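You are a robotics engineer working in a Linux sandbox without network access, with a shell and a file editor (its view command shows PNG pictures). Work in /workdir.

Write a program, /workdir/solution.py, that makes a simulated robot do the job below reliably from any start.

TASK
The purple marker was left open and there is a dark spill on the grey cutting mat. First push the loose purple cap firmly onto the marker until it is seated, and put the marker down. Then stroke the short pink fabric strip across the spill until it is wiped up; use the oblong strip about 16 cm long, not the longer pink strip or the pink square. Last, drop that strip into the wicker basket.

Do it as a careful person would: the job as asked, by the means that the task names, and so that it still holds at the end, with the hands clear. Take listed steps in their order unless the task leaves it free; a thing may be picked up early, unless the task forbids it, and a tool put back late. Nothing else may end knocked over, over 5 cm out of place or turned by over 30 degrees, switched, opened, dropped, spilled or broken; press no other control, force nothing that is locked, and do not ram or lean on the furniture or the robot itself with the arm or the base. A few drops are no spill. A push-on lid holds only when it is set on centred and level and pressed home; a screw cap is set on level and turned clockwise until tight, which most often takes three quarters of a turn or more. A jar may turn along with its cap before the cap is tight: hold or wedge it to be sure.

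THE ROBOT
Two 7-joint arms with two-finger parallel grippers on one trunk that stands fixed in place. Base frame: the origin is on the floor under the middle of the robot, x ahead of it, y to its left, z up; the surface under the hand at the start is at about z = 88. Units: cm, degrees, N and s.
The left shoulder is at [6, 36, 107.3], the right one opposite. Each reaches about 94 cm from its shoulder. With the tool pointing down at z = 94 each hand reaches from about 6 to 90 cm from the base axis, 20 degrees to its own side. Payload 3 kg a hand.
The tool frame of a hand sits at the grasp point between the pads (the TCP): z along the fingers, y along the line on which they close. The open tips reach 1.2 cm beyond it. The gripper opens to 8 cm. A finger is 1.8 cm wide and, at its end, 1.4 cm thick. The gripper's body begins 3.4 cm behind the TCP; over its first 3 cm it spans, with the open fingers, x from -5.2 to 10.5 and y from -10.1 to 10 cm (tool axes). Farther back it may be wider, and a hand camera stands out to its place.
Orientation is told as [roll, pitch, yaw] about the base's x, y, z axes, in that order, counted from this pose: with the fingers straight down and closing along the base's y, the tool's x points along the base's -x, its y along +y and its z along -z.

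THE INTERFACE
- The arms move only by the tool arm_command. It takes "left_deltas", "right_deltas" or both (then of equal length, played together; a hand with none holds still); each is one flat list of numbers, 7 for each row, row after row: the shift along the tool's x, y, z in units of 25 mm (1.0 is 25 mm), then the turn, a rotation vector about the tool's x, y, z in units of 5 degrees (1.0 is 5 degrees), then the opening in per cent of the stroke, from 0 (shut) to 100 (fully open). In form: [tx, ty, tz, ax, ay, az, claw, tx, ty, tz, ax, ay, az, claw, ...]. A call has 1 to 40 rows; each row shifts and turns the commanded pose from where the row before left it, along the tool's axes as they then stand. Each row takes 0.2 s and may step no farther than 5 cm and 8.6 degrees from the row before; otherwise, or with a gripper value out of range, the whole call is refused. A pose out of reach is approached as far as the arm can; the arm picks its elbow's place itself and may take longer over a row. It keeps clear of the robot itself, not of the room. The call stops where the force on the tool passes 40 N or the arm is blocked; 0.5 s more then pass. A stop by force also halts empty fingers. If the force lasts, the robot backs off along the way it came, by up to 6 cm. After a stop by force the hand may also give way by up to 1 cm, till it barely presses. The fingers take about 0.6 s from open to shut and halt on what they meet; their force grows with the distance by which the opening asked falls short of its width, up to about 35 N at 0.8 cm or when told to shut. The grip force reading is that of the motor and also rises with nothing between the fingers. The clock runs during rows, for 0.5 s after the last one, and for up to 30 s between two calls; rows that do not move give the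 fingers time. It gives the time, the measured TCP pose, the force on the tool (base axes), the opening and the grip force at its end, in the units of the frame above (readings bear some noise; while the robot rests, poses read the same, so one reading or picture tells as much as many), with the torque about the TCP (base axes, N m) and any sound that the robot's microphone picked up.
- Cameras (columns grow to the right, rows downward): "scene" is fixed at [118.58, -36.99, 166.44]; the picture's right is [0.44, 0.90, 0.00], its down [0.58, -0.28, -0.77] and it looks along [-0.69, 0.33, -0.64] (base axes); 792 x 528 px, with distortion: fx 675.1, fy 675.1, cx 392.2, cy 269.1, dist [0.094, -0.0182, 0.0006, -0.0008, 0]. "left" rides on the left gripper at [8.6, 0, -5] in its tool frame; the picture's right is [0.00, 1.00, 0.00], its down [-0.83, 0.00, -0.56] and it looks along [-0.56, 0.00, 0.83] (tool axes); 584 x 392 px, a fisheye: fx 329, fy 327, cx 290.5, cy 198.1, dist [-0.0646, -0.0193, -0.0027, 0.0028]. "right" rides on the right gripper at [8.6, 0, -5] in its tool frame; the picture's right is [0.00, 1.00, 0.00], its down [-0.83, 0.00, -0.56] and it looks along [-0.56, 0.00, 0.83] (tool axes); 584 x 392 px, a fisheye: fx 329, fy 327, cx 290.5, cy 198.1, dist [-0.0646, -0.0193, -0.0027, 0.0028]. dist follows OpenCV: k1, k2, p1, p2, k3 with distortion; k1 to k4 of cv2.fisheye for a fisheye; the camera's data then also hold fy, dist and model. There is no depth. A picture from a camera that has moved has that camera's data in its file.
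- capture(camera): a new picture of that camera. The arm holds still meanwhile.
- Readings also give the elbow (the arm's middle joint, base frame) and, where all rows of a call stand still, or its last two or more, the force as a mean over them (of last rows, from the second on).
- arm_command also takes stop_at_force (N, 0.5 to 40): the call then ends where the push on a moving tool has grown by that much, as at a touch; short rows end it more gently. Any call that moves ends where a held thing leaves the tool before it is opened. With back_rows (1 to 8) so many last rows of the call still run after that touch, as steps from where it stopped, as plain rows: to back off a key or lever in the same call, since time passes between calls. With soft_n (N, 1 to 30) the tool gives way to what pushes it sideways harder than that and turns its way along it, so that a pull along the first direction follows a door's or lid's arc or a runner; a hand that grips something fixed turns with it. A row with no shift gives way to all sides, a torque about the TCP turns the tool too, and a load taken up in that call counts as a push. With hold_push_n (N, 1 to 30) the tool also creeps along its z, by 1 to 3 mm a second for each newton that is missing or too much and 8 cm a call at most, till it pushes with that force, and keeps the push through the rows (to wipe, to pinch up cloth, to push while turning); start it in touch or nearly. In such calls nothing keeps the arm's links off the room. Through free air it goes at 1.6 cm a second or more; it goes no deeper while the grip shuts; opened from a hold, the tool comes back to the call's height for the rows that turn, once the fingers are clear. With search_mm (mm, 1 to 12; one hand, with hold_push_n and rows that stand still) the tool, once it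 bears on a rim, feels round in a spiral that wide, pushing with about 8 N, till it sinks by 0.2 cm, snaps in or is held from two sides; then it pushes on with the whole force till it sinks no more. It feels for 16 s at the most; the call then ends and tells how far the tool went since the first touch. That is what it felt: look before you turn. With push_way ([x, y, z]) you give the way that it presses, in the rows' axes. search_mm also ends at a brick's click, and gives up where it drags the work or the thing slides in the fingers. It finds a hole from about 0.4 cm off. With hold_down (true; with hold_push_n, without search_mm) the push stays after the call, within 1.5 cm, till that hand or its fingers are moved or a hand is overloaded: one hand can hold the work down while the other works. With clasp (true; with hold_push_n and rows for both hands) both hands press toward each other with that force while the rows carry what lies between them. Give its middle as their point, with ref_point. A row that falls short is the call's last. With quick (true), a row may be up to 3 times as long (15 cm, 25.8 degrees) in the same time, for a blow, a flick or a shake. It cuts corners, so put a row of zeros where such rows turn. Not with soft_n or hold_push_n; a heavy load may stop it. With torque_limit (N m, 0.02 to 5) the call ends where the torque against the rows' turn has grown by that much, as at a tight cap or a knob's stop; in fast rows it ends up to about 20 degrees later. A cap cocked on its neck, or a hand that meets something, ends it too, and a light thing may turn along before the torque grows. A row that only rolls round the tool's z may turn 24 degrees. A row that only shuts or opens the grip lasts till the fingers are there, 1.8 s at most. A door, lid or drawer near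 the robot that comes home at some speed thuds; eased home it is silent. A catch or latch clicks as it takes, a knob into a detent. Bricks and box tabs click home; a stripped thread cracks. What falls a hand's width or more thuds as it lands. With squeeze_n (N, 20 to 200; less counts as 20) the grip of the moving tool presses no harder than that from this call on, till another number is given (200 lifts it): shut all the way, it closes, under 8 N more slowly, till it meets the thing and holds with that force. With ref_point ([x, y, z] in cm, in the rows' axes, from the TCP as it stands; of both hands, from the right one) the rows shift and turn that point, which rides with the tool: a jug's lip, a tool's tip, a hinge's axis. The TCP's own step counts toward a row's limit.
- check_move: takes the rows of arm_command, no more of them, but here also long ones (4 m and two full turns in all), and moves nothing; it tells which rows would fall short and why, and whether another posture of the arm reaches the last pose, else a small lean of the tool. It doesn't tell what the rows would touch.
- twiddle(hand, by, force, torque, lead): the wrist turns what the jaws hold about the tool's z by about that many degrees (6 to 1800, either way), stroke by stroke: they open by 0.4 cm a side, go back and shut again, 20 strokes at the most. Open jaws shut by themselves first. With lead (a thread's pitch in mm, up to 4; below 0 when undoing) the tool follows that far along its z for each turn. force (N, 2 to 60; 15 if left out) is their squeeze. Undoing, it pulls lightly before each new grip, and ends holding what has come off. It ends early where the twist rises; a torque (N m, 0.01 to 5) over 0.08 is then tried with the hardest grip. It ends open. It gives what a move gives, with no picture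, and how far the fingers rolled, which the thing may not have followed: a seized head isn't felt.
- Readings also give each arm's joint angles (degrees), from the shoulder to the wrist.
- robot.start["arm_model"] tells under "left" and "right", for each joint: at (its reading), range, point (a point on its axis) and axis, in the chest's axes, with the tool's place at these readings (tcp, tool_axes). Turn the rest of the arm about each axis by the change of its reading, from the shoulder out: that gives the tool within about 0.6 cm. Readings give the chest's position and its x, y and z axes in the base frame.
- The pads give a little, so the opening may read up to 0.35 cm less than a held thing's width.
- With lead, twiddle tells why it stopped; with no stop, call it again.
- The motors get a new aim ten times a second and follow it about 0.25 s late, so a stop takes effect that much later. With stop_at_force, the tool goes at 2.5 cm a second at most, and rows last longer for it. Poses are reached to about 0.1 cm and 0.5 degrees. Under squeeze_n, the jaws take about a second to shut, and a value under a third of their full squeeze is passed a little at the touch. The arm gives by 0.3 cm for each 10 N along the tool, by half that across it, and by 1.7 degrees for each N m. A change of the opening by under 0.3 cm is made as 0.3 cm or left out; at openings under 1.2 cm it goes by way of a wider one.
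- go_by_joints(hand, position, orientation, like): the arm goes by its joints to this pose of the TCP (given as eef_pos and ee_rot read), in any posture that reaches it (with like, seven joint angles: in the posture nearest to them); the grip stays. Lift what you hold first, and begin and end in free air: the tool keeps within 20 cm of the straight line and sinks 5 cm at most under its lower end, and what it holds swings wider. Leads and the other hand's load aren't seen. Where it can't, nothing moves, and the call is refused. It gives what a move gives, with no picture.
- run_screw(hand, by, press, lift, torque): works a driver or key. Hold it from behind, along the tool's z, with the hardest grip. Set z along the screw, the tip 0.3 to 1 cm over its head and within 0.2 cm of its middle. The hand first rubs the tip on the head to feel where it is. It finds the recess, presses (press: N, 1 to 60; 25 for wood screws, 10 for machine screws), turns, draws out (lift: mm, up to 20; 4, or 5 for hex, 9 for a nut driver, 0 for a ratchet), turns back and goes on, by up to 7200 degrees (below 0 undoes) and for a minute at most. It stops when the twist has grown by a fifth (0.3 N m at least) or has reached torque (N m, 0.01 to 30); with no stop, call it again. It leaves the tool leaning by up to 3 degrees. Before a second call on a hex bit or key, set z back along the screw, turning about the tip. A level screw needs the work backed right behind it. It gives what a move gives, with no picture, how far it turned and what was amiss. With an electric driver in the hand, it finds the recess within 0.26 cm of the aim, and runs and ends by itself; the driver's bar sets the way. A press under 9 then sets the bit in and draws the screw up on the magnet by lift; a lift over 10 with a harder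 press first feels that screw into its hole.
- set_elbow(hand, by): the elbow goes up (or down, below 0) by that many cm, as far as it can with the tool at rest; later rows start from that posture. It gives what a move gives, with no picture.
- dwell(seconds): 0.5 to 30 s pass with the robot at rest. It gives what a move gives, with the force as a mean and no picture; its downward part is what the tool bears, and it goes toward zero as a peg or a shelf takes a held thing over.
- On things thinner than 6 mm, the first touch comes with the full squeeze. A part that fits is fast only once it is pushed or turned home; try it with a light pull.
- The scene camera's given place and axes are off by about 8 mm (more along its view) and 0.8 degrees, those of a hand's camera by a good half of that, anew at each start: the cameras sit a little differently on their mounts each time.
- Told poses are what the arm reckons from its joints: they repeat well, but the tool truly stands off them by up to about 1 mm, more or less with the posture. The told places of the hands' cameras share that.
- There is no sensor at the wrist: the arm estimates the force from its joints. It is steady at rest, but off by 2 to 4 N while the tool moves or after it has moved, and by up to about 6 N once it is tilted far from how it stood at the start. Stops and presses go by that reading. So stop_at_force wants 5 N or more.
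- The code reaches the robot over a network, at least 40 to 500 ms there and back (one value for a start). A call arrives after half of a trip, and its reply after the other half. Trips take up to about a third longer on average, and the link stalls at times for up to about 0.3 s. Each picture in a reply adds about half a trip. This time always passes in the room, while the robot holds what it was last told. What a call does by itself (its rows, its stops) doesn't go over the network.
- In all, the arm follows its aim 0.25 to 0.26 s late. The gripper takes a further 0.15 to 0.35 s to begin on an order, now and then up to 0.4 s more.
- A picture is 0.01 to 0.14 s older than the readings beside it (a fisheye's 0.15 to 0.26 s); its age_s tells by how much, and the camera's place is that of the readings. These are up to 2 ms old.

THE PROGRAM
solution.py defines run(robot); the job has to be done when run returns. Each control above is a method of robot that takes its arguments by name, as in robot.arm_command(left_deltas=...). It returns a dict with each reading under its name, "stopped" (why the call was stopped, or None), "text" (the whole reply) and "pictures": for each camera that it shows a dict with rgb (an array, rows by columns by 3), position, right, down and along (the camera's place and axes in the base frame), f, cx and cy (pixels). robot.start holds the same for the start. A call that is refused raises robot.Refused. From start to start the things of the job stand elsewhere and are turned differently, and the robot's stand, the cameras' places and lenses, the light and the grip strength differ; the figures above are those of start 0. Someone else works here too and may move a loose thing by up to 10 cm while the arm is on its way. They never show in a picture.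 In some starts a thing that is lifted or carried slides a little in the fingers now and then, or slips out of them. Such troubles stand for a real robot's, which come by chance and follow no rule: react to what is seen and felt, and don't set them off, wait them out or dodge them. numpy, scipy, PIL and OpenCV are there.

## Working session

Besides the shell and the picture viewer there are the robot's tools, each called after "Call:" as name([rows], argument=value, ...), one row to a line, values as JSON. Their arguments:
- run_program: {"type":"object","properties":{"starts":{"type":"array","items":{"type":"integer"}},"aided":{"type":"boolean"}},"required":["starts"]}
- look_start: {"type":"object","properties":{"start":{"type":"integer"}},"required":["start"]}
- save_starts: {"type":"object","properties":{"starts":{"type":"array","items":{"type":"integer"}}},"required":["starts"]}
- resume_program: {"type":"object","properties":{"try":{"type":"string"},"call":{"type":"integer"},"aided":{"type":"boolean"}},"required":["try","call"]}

Start 0 reads:
clock: 0.0
left_eef_pos: [50.44, 30.81, 121.58]
left_ee_rot: [0.0, 0.0, 0.0]
left_wrist_force: [0.0, 0.0, 0.0]
left_torque: [0.0, 0.0, 0.0]
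left_finger_gap: 8.0
left_gripper_force: 0.1
left_joint angles: [2.1, -20.4, 3.8, 118.8, 1.4, 81.5, 5.5]
left_elbow: [2.7, 35.6, 139.79]
right_eef_pos: [49.85, -14.52, 126.83]
right_ee_rot: [0.0, 0.0, 0.0]
right_wrist_force: [0.0, 0.0, 0.0]
right_torque: [0.0, 0.0, 0.0]
right_finger_gap: 8.0
right_gripper_force: 0.1
right_joint angles: [17.1, -12.2, 7.8, 103.0, 1.6, 89.1, 24.7]
right_elbow: [6.89, -34.49, 139.89]
chest position: [-0.0, -0.01, 107.3]
chest axes: [[1.0, -0.0003, 0.0], [0.0003, 1.0, 0.0], [0.0, 0.0, 1.0]]
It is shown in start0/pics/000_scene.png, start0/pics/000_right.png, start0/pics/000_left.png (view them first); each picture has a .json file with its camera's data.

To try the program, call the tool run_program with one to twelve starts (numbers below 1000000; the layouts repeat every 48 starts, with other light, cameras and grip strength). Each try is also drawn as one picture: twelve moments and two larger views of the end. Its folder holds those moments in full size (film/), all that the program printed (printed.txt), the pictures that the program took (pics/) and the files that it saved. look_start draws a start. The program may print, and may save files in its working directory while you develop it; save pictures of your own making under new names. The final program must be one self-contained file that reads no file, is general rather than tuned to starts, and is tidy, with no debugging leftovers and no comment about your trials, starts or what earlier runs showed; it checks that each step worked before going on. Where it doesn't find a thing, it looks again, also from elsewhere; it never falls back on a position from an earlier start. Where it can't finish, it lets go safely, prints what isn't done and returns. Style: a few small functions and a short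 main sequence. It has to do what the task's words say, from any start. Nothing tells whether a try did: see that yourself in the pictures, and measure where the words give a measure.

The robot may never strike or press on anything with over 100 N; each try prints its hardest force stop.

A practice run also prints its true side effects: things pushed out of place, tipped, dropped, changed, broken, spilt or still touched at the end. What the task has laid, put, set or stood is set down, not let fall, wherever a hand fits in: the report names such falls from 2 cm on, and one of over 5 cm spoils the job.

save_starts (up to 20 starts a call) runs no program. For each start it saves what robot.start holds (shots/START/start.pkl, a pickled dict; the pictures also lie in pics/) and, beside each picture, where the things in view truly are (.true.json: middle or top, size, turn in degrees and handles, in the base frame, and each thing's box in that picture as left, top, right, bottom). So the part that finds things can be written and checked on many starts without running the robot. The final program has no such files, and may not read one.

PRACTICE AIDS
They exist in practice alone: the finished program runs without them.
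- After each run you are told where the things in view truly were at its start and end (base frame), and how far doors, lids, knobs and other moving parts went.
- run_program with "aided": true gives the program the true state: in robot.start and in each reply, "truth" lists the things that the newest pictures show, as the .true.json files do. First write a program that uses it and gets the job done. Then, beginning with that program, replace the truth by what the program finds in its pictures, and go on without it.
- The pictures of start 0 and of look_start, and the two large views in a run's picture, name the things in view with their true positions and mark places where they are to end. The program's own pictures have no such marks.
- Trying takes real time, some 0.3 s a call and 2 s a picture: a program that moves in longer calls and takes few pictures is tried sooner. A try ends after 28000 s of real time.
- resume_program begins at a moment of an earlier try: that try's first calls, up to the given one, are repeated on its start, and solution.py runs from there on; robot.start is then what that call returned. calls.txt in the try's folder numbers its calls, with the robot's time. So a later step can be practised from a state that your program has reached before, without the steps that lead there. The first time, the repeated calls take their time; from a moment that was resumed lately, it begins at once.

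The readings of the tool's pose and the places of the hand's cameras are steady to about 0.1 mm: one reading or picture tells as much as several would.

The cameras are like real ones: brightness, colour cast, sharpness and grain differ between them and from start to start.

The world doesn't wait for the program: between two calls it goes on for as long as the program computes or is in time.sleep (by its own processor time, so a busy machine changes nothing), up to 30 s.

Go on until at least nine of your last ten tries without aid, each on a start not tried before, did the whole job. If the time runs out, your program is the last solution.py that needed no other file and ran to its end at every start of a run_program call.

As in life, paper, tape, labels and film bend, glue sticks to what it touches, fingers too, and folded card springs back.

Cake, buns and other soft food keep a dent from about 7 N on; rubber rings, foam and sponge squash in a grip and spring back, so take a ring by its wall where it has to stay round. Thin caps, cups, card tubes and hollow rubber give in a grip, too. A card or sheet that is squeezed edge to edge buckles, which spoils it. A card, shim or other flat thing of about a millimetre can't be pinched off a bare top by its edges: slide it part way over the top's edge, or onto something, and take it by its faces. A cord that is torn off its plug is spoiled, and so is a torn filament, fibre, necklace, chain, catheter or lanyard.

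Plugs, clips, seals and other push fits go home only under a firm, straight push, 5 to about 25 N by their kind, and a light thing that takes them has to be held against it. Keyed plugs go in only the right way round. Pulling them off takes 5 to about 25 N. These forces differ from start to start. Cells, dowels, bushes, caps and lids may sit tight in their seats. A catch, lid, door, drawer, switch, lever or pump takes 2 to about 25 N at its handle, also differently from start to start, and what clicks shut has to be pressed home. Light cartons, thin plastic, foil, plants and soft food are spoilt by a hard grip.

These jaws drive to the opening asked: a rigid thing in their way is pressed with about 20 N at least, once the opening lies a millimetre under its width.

View /workdir/start0/pics/000_scene.png

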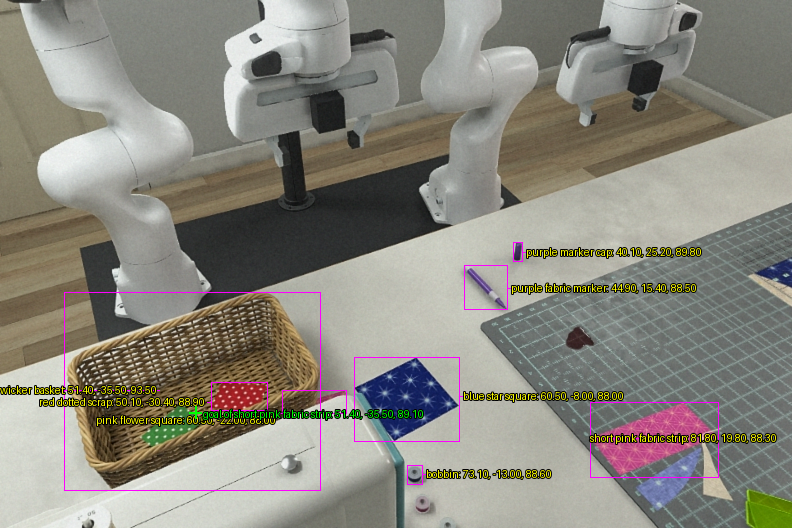

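View /workdir/start0/pics/000_right.png

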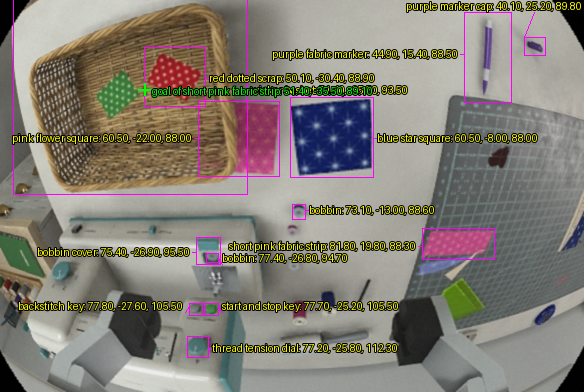

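View /workdir/start0/pics/000_left.png

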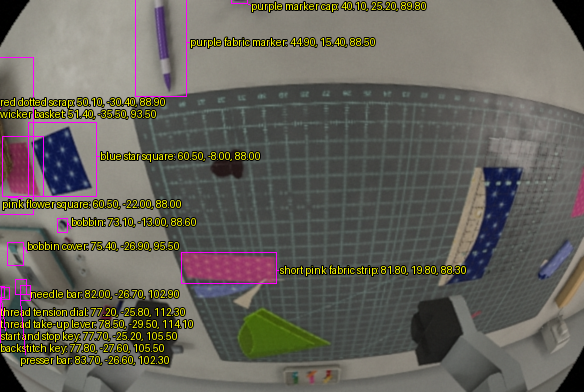

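```bash
cd /workdir; ls -laR . | head -50; cat start0/pics/*.json; nproc; free -g; python3 -c "import cv2, numpy, scipy, sys; print(cv2.__version__, numpy.__version__, scipy.__version__, sys.version)"; pip list 2>/dev/null
```

```text
.:
total 16
drwxr-xr-x  4 agent agent 4096 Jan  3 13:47 .
drwxr-xr-x 22 root  root  4096 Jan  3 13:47 ..
drwxr-xr-x  2 agent agent 4096 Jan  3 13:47 pics
drwxr-xr-x  3 agent agent 4096 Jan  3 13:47 start0

./pics:
total 8
drwxr-xr-x 2 agent agent 4096 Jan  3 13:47 .
drwxr-xr-x 4 agent agent 4096 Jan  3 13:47 ..

./start0:
total 12
drwxr-xr-x 3 agent agent 4096 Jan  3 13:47 .
drwxr-xr-x 4 agent agent 4096 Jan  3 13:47 ..
drwxr-xr-x 2 agent agent 4096 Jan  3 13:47 pics

./start0/pics:
total 1360
drwxr-xr-x 2 agent agent   4096 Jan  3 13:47 .
drwxr-xr-x 3 agent agent   4096 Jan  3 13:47 ..
-rw-r--r-- 1 agent agent    272 Jan  1  1970 000_left.json
-rw-r--r-- 1 agent agent 321260 Jan  1  1970 000_left.png
-rw-r--r-- 1 agent agent    272 Jan  1  1970 000_right.json
-rw-r--r-- 1 agent agent 359406 Jan  1  1970 000_right.png
-rw-r--r-- 1 agent agent    274 Jan  1  1970 000_scene.json
-rw-r--r-- 1 agent agent 688075 Jan  1  1970 000_scene.png
{"position": [41.86, 30.78, 126.58], "right": [-0.0003, 1.0, -0.0002], "down": [0.8263, 0.0004, 0.5633], "along": [0.5633, -0.0001, -0.8263], "f": 329.0, "cx": 290.5, "cy": 198.1, "fy": 327.0, "dist": [-0.0646, -0.0193, -0.0027, 0.0028], "model": "fisheye", "age_s": 0.18}{"position": [41.13, -14.55, 131.97], "right": [-0.0005, 1.0, -0.0005], "down": [0.826, 0.0006, 0.5636], "along": [0.5636, -0.0001, -0.826], "f": 329.0, "cx": 290.5, "cy": 198.1, "fy": 327.0, "dist": [-0.0646, -0.0193, -0.0027, 0.0028], "model": "fisheye", "age_s": 0.202}{"position": [118.58, -36.99, 166.44], "right": [0.4354, 0.9003, 0.0], "down":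 [0.576, -0.2785, -0.7685], "along": [-0.6919, 0.3346, -0.6398], "f": 675.1, "cx": 392.2, "cy": 269.1, "fy": 675.1, "dist": [0.094, -0.0182, 0.0006, -0.0008, 0], "model": "radial", "age_s": 0.024}2
               total        used        free      shared  buff/cache   available
Mem:               3           0           3           0           0           3
Swap:              0           0           0
4.12.0 2.3.5 1.16.1 3.13.15 (main, Aug  5 2026, 12:25:43) [GCC 15.3.0]
```

Call:
save_starts(starts=[0,1,2,3,4,5,6,7,8,9,10,11,12,13,14,15,16,17,18,19])

```text
shots/0: start.pkl, pics/000_scene.true.json, pics/000_right.true.json, pics/000_left.true.json
shots/1: start.pkl, pics/000_scene.true.json, pics/000_right.true.json, pics/000_left.true.json
shots/2: start.pkl, pics/000_scene.true.json, pics/000_right.true.json, pics/000_left.true.json
shots/3: start.pkl, pics/000_scene.true.json, pics/000_right.true.json, pics/000_left.true.json
shots/4: start.pkl, pics/000_scene.true.json, pics/000_right.true.json, pics/000_left.true.json
shots/5: start.pkl, pics/000_scene.true.json, pics/000_right.true.json, pics/000_left.true.json
shots/6: start.pkl, pics/000_scene.true.json, pics/000_right.true.json, pics/000_left.true.json
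shots/7: start.pkl, pics/000_scene.true.json, pics/000_right.true.json, pics/000_left.true.json
shots/8: start.pkl, pics/000_scene.true.json, pics/000_right.true.json, pics/000_left.true.json
shots/9: start.pkl, pics/000_scene.true.json, pics/000_right.true.json, pics/000_left.true.json
shots/10: start.pkl, pics/000_scene.true.json, pics/000_right.true.json, pics/000_left.true.json
shots/11: start.pkl, pics/000_scene.true.json, pics/000_right.true.json, pics/000_left.true.json
shots/12: start.pkl, pics/000_scene.true.json, pics/000_right.true.json, pics/000_left.true.json
shots/13: start.pkl, pics/000_scene.true.json, pics/000_right.true.json, pics/000_left.true.json
shots/14: start.pkl, pics/000_scene.true.json, pics/000_right.true.json, pics/000_left.true.json
shots/15: start.pkl, pics/000_scene.true.json, pics/000_right.true.json, pics/000_left.true.json
shots/16: start.pkl, pics/000_scene.true.json, pics/000_right.true.json, pics/000_left.true.json
shots/17: start.pkl, pics/000_scene.true.json, pics/000_right.true.json, pics/000_left.true.json
shots/18: start.pkl, pics/000_scene.true.json, pics/000_right.true.json, pics/000_left.true.json
shots/19: start.pkl, pics/000_scene.true.json, pics/000_right.true.json, pics/000_left.true.json
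```

Call:
save_starts(starts=[20,21,22,23,24,25,26,27,28,29,30,31,32,33,34,35])

```text
shots/20: start.pkl, pics/000_scene.true.json, pics/000_right.true.json, pics/000_left.true.json
shots/21: start.pkl, pics/000_scene.true.json, pics/000_right.true.json, pics/000_left.true.json
shots/22: start.pkl, pics/000_scene.true.json, pics/000_right.true.json, pics/000_left.true.json
shots/23: start.pkl, pics/000_scene.true.json, pics/000_right.true.json, pics/000_left.true.json
shots/24: start.pkl, pics/000_scene.true.json, pics/000_right.true.json, pics/000_left.true.json
shots/25: start.pkl, pics/000_scene.true.json, pics/000_right.true.json, pics/000_left.true.json
shots/26: start.pkl, pics/000_scene.true.json, pics/000_right.true.json, pics/000_left.true.json
shots/27: start.pkl, pics/000_scene.true.json, pics/000_right.true.json, pics/000_left.true.json
shots/28: start.pkl, pics/000_scene.true.json, pics/000_right.true.json, pics/000_left.true.json
shots/29: start.pkl, pics/000_scene.true.json, pics/000_right.true.json, pics/000_left.true.json
shots/30: start.pkl, pics/000_scene.true.json, pics/000_right.true.json, pics/000_left.true.json
shots/31: start.pkl, pics/000_scene.true.json, pics/000_right.true.json, pics/000_left.true.json
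shots/32: start.pkl, pics/000_scene.true.json, pics/000_right.true.json, pics/000_left.true.json
shots/33: start.pkl, pics/000_scene.true.json, pics/000_right.true.json, pics/000_left.true.json
shots/34: start.pkl, pics/000_scene.true.json, pics/000_right.true.json, pics/000_left.true.json
shots/35: start.pkl, pics/000_scene.true.json, pics/000_right.true.json, pics/000_left.true.json
```

```bash
cd /workdir; ls shots/0 shots/0/pics; cat shots/0/pics/000_scene.true.json; echo; cat shots/0/pics/000_right.true.json; echo; python3 -c "
import pickle
d=pickle.load(open('shots/0/start.pkl','rb'))
for k,v in d.items():
    if k=='pictures':
        for c,p in v.items(): print(c,{a:(b if a!='rgb' else b.shape) for a,b in p.items()})
    else: print(k,repr(v))
"
```

```text
shots/0:
pics
start.pkl

shots/0/pics:
000_left.json
000_left.png
000_left.true.json
000_right.json
000_right.png
000_right.true.json
000_scene.json
000_scene.png
000_scene.true.json
{"time_s": 0.0, "things": [{"name": "purple fabric marker", "centre": [44.9, 15.4, 88.5], "size": [1.1, 1.1, 12.8], "yaw": -88.0, "tilt": 90, "foot_top_z": [87.8, 89.2], "box": [464, 265, 507, 309]}, {"name": "short pink fabric strip", "centre": [81.8, 19.8, 88.3], "corners": [[85.4, 27.7, 88.3], [79.0, 27.8, 88.3], [78.3, 11.9, 88.3], [84.6, 11.6, 88.3]], "top_z": 88.3, "own_corners": [[79.0, 27.8, 88.3], [78.3, 11.9, 88.3], [84.6, 11.6, 88.3], [85.4, 27.7, 88.3]], "lies_open": 1.0, "box": [590, 402, 718, 477]}, {"name": "wicker basket", "centre": [51.4, -35.5, 93.5], "size": [30.0, 22.0, 11.0], "yaw": 93.0, "tilt": 0, "foot_top_z": [88.0, 99.1], "box": [64, 292, 320, 490]}, {"name": "thread tension dial", "centre": [77.2, -25.8, 112.3], "handles": [[76.9, -25.8, 112.3]], "moves": "turns", "axis": [1.0, 0.04, 0.0], "pivot": [78.1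, -25.8, 112.3], "now": 90.0, "shut_open": [0.0, 180.0]}, {"name": "purple marker cap", "centre": [40.1, 25.2, 89.8], "size": [1.2, 1.2, 3.6], "yaw": -88.0, "tilt": 0, "foot_top_z": [88.0, 91.6], "box": [513, 242, 522, 261]}, {"name": "thread take-up lever", "centre": [78.5, -29.5, 114.1], "moves": "slides", "axis": [0.0, 0.0, -1.0], "now": 0.0, "shut_open": [-0.1, 4.0]}, {"name": "start and stop key", "centre": [77.7, -25.2, 105.5], "moves": "slides", "axis": [1.0, 0.04, 0.0], "now": -0.0, "shut_open": [0.0, 0.3]}, {"name": "backstitch key", "centre": [77.8, -27.6, 105.5], "moves": "slides", "axis": [1.0, 0.04, 0.0], "now": -0.0, "shut_open": [0.0, 0.3]}, {"name": "blue star square", "centre": [60.5, -8.0, 88.0], "corners": [[66.8, -13.0, 88.0], [65.4, -1.7, 88.0], [54.1, -3.0, 88.0], [55.5, -14.3, 88.0]], "top_z": 88.0, "own_corners": [[54.1, -3.0, 88.0], [55.5, -14.3, 88.0], [66.8, -13.0, 88.0], [65.4, -1.7, 88.0]], "lies_open": 1.0, "box": [354, 357, 459, 441]}, {"name": "pink flower square", "centre": [60.5, -22.0, 88.0], "corners": [[66.6, -16.9, 88.0], [55.3, -15.8, 88.0], [54.4, -27.2, 88.0], [65.7, -28.2, 88.0]], "top_z": 88.0, "own_corners": [[55.3, -15.8, 88.0], [54.4, -27.2, 88.0], [65.7, -28.2, 88.0], [66.6, -16.9, 88.0]], "lies_open": 1.0, "box": [282, 390, 346, 413]}, {"name": "red dotted scrap", "centre": [50.1, -30.4, 88.9], "corners": [[54.0, -28.8, 88.9], [49.8, -26.1, 88.9], [46.1, -32.1, 88.9], [50.4, -34.8, 88.9]], "top_z": 88.9, "own_corners": [[50.4, -34.8, 88.9], [54.0, -28.8, 88.9], [49.8, -26.1, 88.9], [46.1, -32.1, 88.9]], "lies_open": 1.0, "box": [211, 382, 267, 410]}, {"name": "needle bar", "centre": [82.0, -26.7, 102.9], "moves": "slides", "axis": [0.0, 0.0, -1.0], "now": 0.0, "shut_open": [0.0, 3.0]}, {"name": "bobbin cover", "centre": [75.4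, -26.9, 95.5], "handles": [[74.0, -26.9, 95.4]], "moves": "slides", "axis": [-1.0, -0.04, 0.0], "now": 0.0, "shut_open": [0.0, 3.4]}, {"name": "presser bar", "centre": [83.7, -26.6, 102.3], "moves": "slides", "axis": [0.0, 0.0, 1.0], "now": 0.8, "shut_open": [0.0, 0.8]}, {"name": "bobbin", "centre": [77.4, -26.8, 94.7], "size": [2.0, 2.0, 1.2], "yaw": -88.0, "tilt": 0, "foot_top_z": [94.1, 95.3]}, {"name": "bobbin", "centre": [73.1, -13.0, 88.6], "size": [2.0, 2.0, 1.2], "yaw": -88.0, "tilt": 0, "foot_top_z": [88.0, 89.2], "box": [407, 465, 422, 484]}]}
{"time_s": 0.0, "things": [{"name": "purple fabric marker", "centre": [44.9, 15.4, 88.5], "size": [1.1, 1.1, 12.8], "yaw": -88.0, "tilt": 90, "foot_top_z": [87.8, 89.2], "box": [464, 12, 511, 102]}, {"name": "short pink fabric strip", "centre": [81.8, 19.8, 88.3], "corners": [[85.4, 27.7, 88.3], [79.0, 27.8, 88.3], [78.3, 11.9, 88.3], [84.6, 11.6, 88.3]], "top_z": 88.3, "own_corners": [[79.0, 27.8, 88.3], [78.3, 11.9, 88.3], [84.6, 11.6, 88.3], [85.4, 27.7, 88.3]], "lies_open": 1.0, "box": [422, 228, 494, 259]}, {"name": "wicker basket", "centre": [51.4, -35.5, 93.5], "size": [30.0, 22.0, 11.0], "yaw": 93.0, "tilt": 0, "foot_top_z": [88.0, 99.1], "box": [13, -3, 247, 194]}, {"name": "thread tension dial", "centre": [77.2, -25.8, 112.3], "handles": [[76.9, -25.8, 112.3]], "moves": "turns", "axis": [1.0, 0.04, 0.0], "pivot": [78.1, -25.8, 112.3], "now": 90.0, "shut_open": [0.0, 180.0], "box": [187, 336, 208, 357]}, {"name": "purple marker cap", "centre": [40.1, 25.2, 89.8], "size": [1.2, 1.2, 3.6], "yaw": -88.0, "tilt": 0, "foot_top_z": [88.0, 91.6], "box": [524, 37, 545, 55]}, {"name": "thread take-up lever", "centre": [78.5, -29.5, 114.1], "moves": "slides", "axis": [0.0, 0.0, -1.0], "now": 0.0, "shut_open": [-0.1, 4.0]},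 {"name": "start and stop key", "centre": [77.7, -25.2, 105.5], "moves": "slides", "axis": [1.0, 0.04, 0.0], "now": -0.0, "shut_open": [0.0, 0.3], "box": [204, 303, 218, 315]}, {"name": "backstitch key", "centre": [77.8, -27.6, 105.5], "moves": "slides", "axis": [1.0, 0.04, 0.0], "now": -0.0, "shut_open": [0.0, 0.3], "box": [189, 303, 202, 315]}, {"name": "blue star square", "centre": [60.5, -8.0, 88.0], "corners": [[66.8, -13.0, 88.0], [65.4, -1.7, 88.0], [54.1, -3.0, 88.0], [55.5, -14.3, 88.0]], "top_z": 88.0, "own_corners": [[54.1, -3.0, 88.0], [55.5, -14.3, 88.0], [66.8, -13.0, 88.0], [65.4, -1.7, 88.0]], "lies_open": 1.0, "box": [290, 97, 373, 177]}, {"name": "pink flower square", "centre": [60.5, -22.0, 88.0], "corners": [[66.6, -16.9, 88.0], [55.3, -15.8, 88.0], [54.4, -27.2, 88.0], [65.7, -28.2, 88.0]], "top_z": 88.0, "own_corners": [[55.3, -15.8, 88.0], [54.4, -27.2, 88.0], [65.7, -28.2, 88.0], [66.6, -16.9, 88.0]], "lies_open": 1.0, "box": [198, 101, 279, 176]}, {"name": "red dotted scrap", "centre": [50.1, -30.4, 88.9], "corners": [[54.0, -28.8, 88.9], [49.8, -26.1, 88.9], [46.1, -32.1, 88.9], [50.4, -34.8, 88.9]], "top_z": 88.9, "own_corners": [[50.4, -34.8, 88.9], [54.0, -28.8, 88.9], [49.8, -26.1, 88.9], [46.1, -32.1, 88.9]], "lies_open": 1.0, "box": [144, 47, 205, 106]}, {"name": "needle bar", "centre": [82.0, -26.7, 102.9], "moves": "slides", "axis": [0.0, 0.0, -1.0], "now": 0.0, "shut_open": [0.0, 3.0]}, {"name": "bobbin cover", "centre": [75.4, -26.9, 95.5], "handles": [[74.0, -26.9, 95.4]], "moves": "slides", "axis": [-1.0, -0.04, 0.0], "now": 0.0, "shut_open": [0.0, 3.4], "box": [196, 237, 220, 264]}, {"name": "presser bar", "centre": [83.7, -26.6, 102.3], "moves": "slides", "axis": [0.0, 0.0, 1.0], "now": 0.8, "shut_open": [0.0, 0.8]}, {"name": "bobbin",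 "centre": [77.4, -26.8, 94.7], "size": [2.0, 2.0, 1.2], "yaw": -88.0, "tilt": 0, "foot_top_z": [94.1, 95.3], "box": [206, 253, 218, 262]}, {"name": "bobbin", "centre": [73.1, -13.0, 88.6], "size": [2.0, 2.0, 1.2], "yaw": -88.0, "tilt": 0, "foot_top_z": [88.0, 89.2], "box": [292, 204, 305, 219]}]}
stopped None
text 'clock: 0.0\nleft_eef_pos: [50.44, 30.81, 121.58]\nleft_ee_rot: [0.0, 0.0, 0.0]\nleft_wrist_force: [0.0, 0.0, 0.0]\nleft_torque: [0.0, 0.0, 0.0]\nleft_finger_gap: 8.0\nleft_gripper_force: 0.1\nleft_joint angles: [2.1, -20.4, 3.8, 118.8, 1.4, 81.5, 5.5]\nleft_elbow: [2.7, 35.6, 139.79]\nright_eef_pos: [49.85, -14.52, 126.83]\nright_ee_rot: [0.0, 0.0, 0.0]\nright_wrist_force: [0.0, 0.0, 0.0]\nright_torque: [0.0, 0.0, 0.0]\nright_finger_gap: 8.0\nright_gripper_force: 0.1\nright_joint angles: [17.1, -12.2, 7.8, 103.0, 1.6, 89.1, 24.7]\nright_elbow: [6.89, -34.49, 139.89]\nchest position: [-0.0, -0.01, 107.3]\nchest axes: [[1.0, -0.0003, 0.0], [0.0003, 1.0, 0.0], [0.0, 0.0, 1.0]]'
clock 0.0
left_eef_pos [50.44, 30.81, 121.58]
left_ee_rot [0.0, 0.0, 0.0]
left_wrist_force [0.0, 0.0, 0.0]
left_torque [0.0, 0.0, 0.0]
left_finger_gap 8.0
left_gripper_force 0.1
left_joint angles [2.1, -20.4, 3.8, 118.8, 1.4, 81.5, 5.5]
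left_elbow [2.7, 35.6, 139.79]
right_eef_pos [49.85, -14.52, 126.83]
right_ee_rot [0.0, 0.0, 0.0]
right_wrist_force [0.0, 0.0, 0.0]
right_torque [0.0, 0.0, 0.0]
right_finger_gap 8.0
right_gripper_force 0.1
right_joint angles [17.1, -12.2, 7.8, 103.0, 1.6, 89.1, 24.7]
right_elbow [6.89, -34.49, 139.89]
chest position [-0.0, -0.01, 107.3]
chest axes [[1.0, -0.0003, 0.0], [0.0003, 1.0, 0.0], [0.0, 0.0, 1.0]]
scene {'position': array([118.58, -36.99, 166.44]), 'right': array([0.4354, 0.9003, 0.    ]), 'down': array([ 0.576 , -0.2785, -0.7685]), 'along': array([-0.6919,  0.3346, -0.6398]), 'f': 675.1, 'cx': 392.2, 'cy': 269.1, 'fy': 675.1, 'dist': array([ 0.094 , -0.0182,  0.0006, -0.0008,  0.    ]), 'model': 'radial', 'age_s': 0.024, 'rgb': (528, 792, 3)}
right {'position': array([ 41.13, -14.55, 131.97]), 'right': array([-5.e-04,  1.e+00, -5.e-04]), 'down': array([8.260e-01, 6.000e-04, 5.636e-01]), 'along': array([ 5.636e-01, -1.000e-04, -8.260e-01]), 'f': 329.0, 'cx': 290.5, 'cy': 198.1, 'fy': 327.0, 'dist': array([-0.0646, -0.0193, -0.0027,  0.0028]), 'model': 'fisheye', 'age_s': 0.202, 'rgb': (392, 584, 3)}
left {'position': array([ 41.86,  30.78, 126.58]), 'right': array([-3.e-04,  1.e+00, -2.e-04]), 'down': array([8.263e-01, 4.000e-04, 5.633e-01]), 'along': array([ 5.633e-01, -1.000e-04, -8.263e-01]), 'f': 329.0, 'cx': 290.5, 'cy': 198.1, 'fy': 327.0, 'dist': array([-0.0646, -0.0193, -0.0027,  0.0028]), 'model': 'fisheye', 'age_s': 0.18, 'rgb': (392, 584, 3)}
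arm_model {'left': {'at': [2.06, -20.4, 3.82, 118.83, 1.36, 81.54, 5.45], 'range': [[-164.0, 164.0], [-99.0, 99.0], [-164.0, 164.0], [6.0, 174.0], [-164.0, 164.0], [-33.0, 179.0], [-209.0, 119.0]], 'point': [[6.0, 36.0, 0.0], [6.0, 36.0, 0.0], [-5.01, 36.4, 29.62], [2.68, 35.57, 32.49], [41.69, 31.66, 34.99], [41.69, 31.66, 34.99], [50.44, 30.82, 24.29]], 'axis': [[0.0, 0.0, -1.0], [0.0359, 0.9994, 0.0], [0.3483, -0.0125, -0.9373], [0.0983, 0.9949, 0.0232], [-0.9846, 0.0938, 0.1473], [0.0948, 0.9955, -0.0002], [0.0003, 0.0001, 1.0]], 'slides': [False, False, False, False, False, False, False], 'tcp': [50.44, 30.82, 14.29], 'tool_axes': [[-1.0, -0.0002, 0.0003], [-0.0002, 1.0, -0.0001], [-0.0003, -0.0001, -1.0]]}, 'right': {'at': [17.13, -12.15, 7.83, 102.98, 1.64, 89.06, 24.75], 'range': [[-164.0, 164.0], [-99.0, 99.0], [-164.0, 164.0], [6.0, 174.0], [-164.0, 164.0], [-33.0, 179.0], [-209.0, 119.0]], 'point': [[6.0, -36.0, 0.0], [6.0, -36.0, 0.0], [-0.36, -37.96, 30.89], [6.95, -34.53, 32.61], [41.84, -18.18, 40.23], [41.84, -18.18, 40.23], [49.83, -14.5, 29.53]], 'axis': [[0.0, 0.0, 1.0], [-0.2945, 0.9557, 0.0], [-0.2012, -0.062, 0.9776], [-0.419, 0.9075, -0.0287], [0.908, 0.4187, -0.0163], [-0.4187, 0.9081, -0.0001], [0.0001, -0.0001, -1.0]], 'slides': [False, False, False, False, False, False, False], 'tcp': [49.83, -14.5, 19.53], 'tool_axes': [[-1.0, -0.0001, -0.0001], [-0.0001, 1.0, -0.0001], [0.0001, -0.0001, -1.0]]}}
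```

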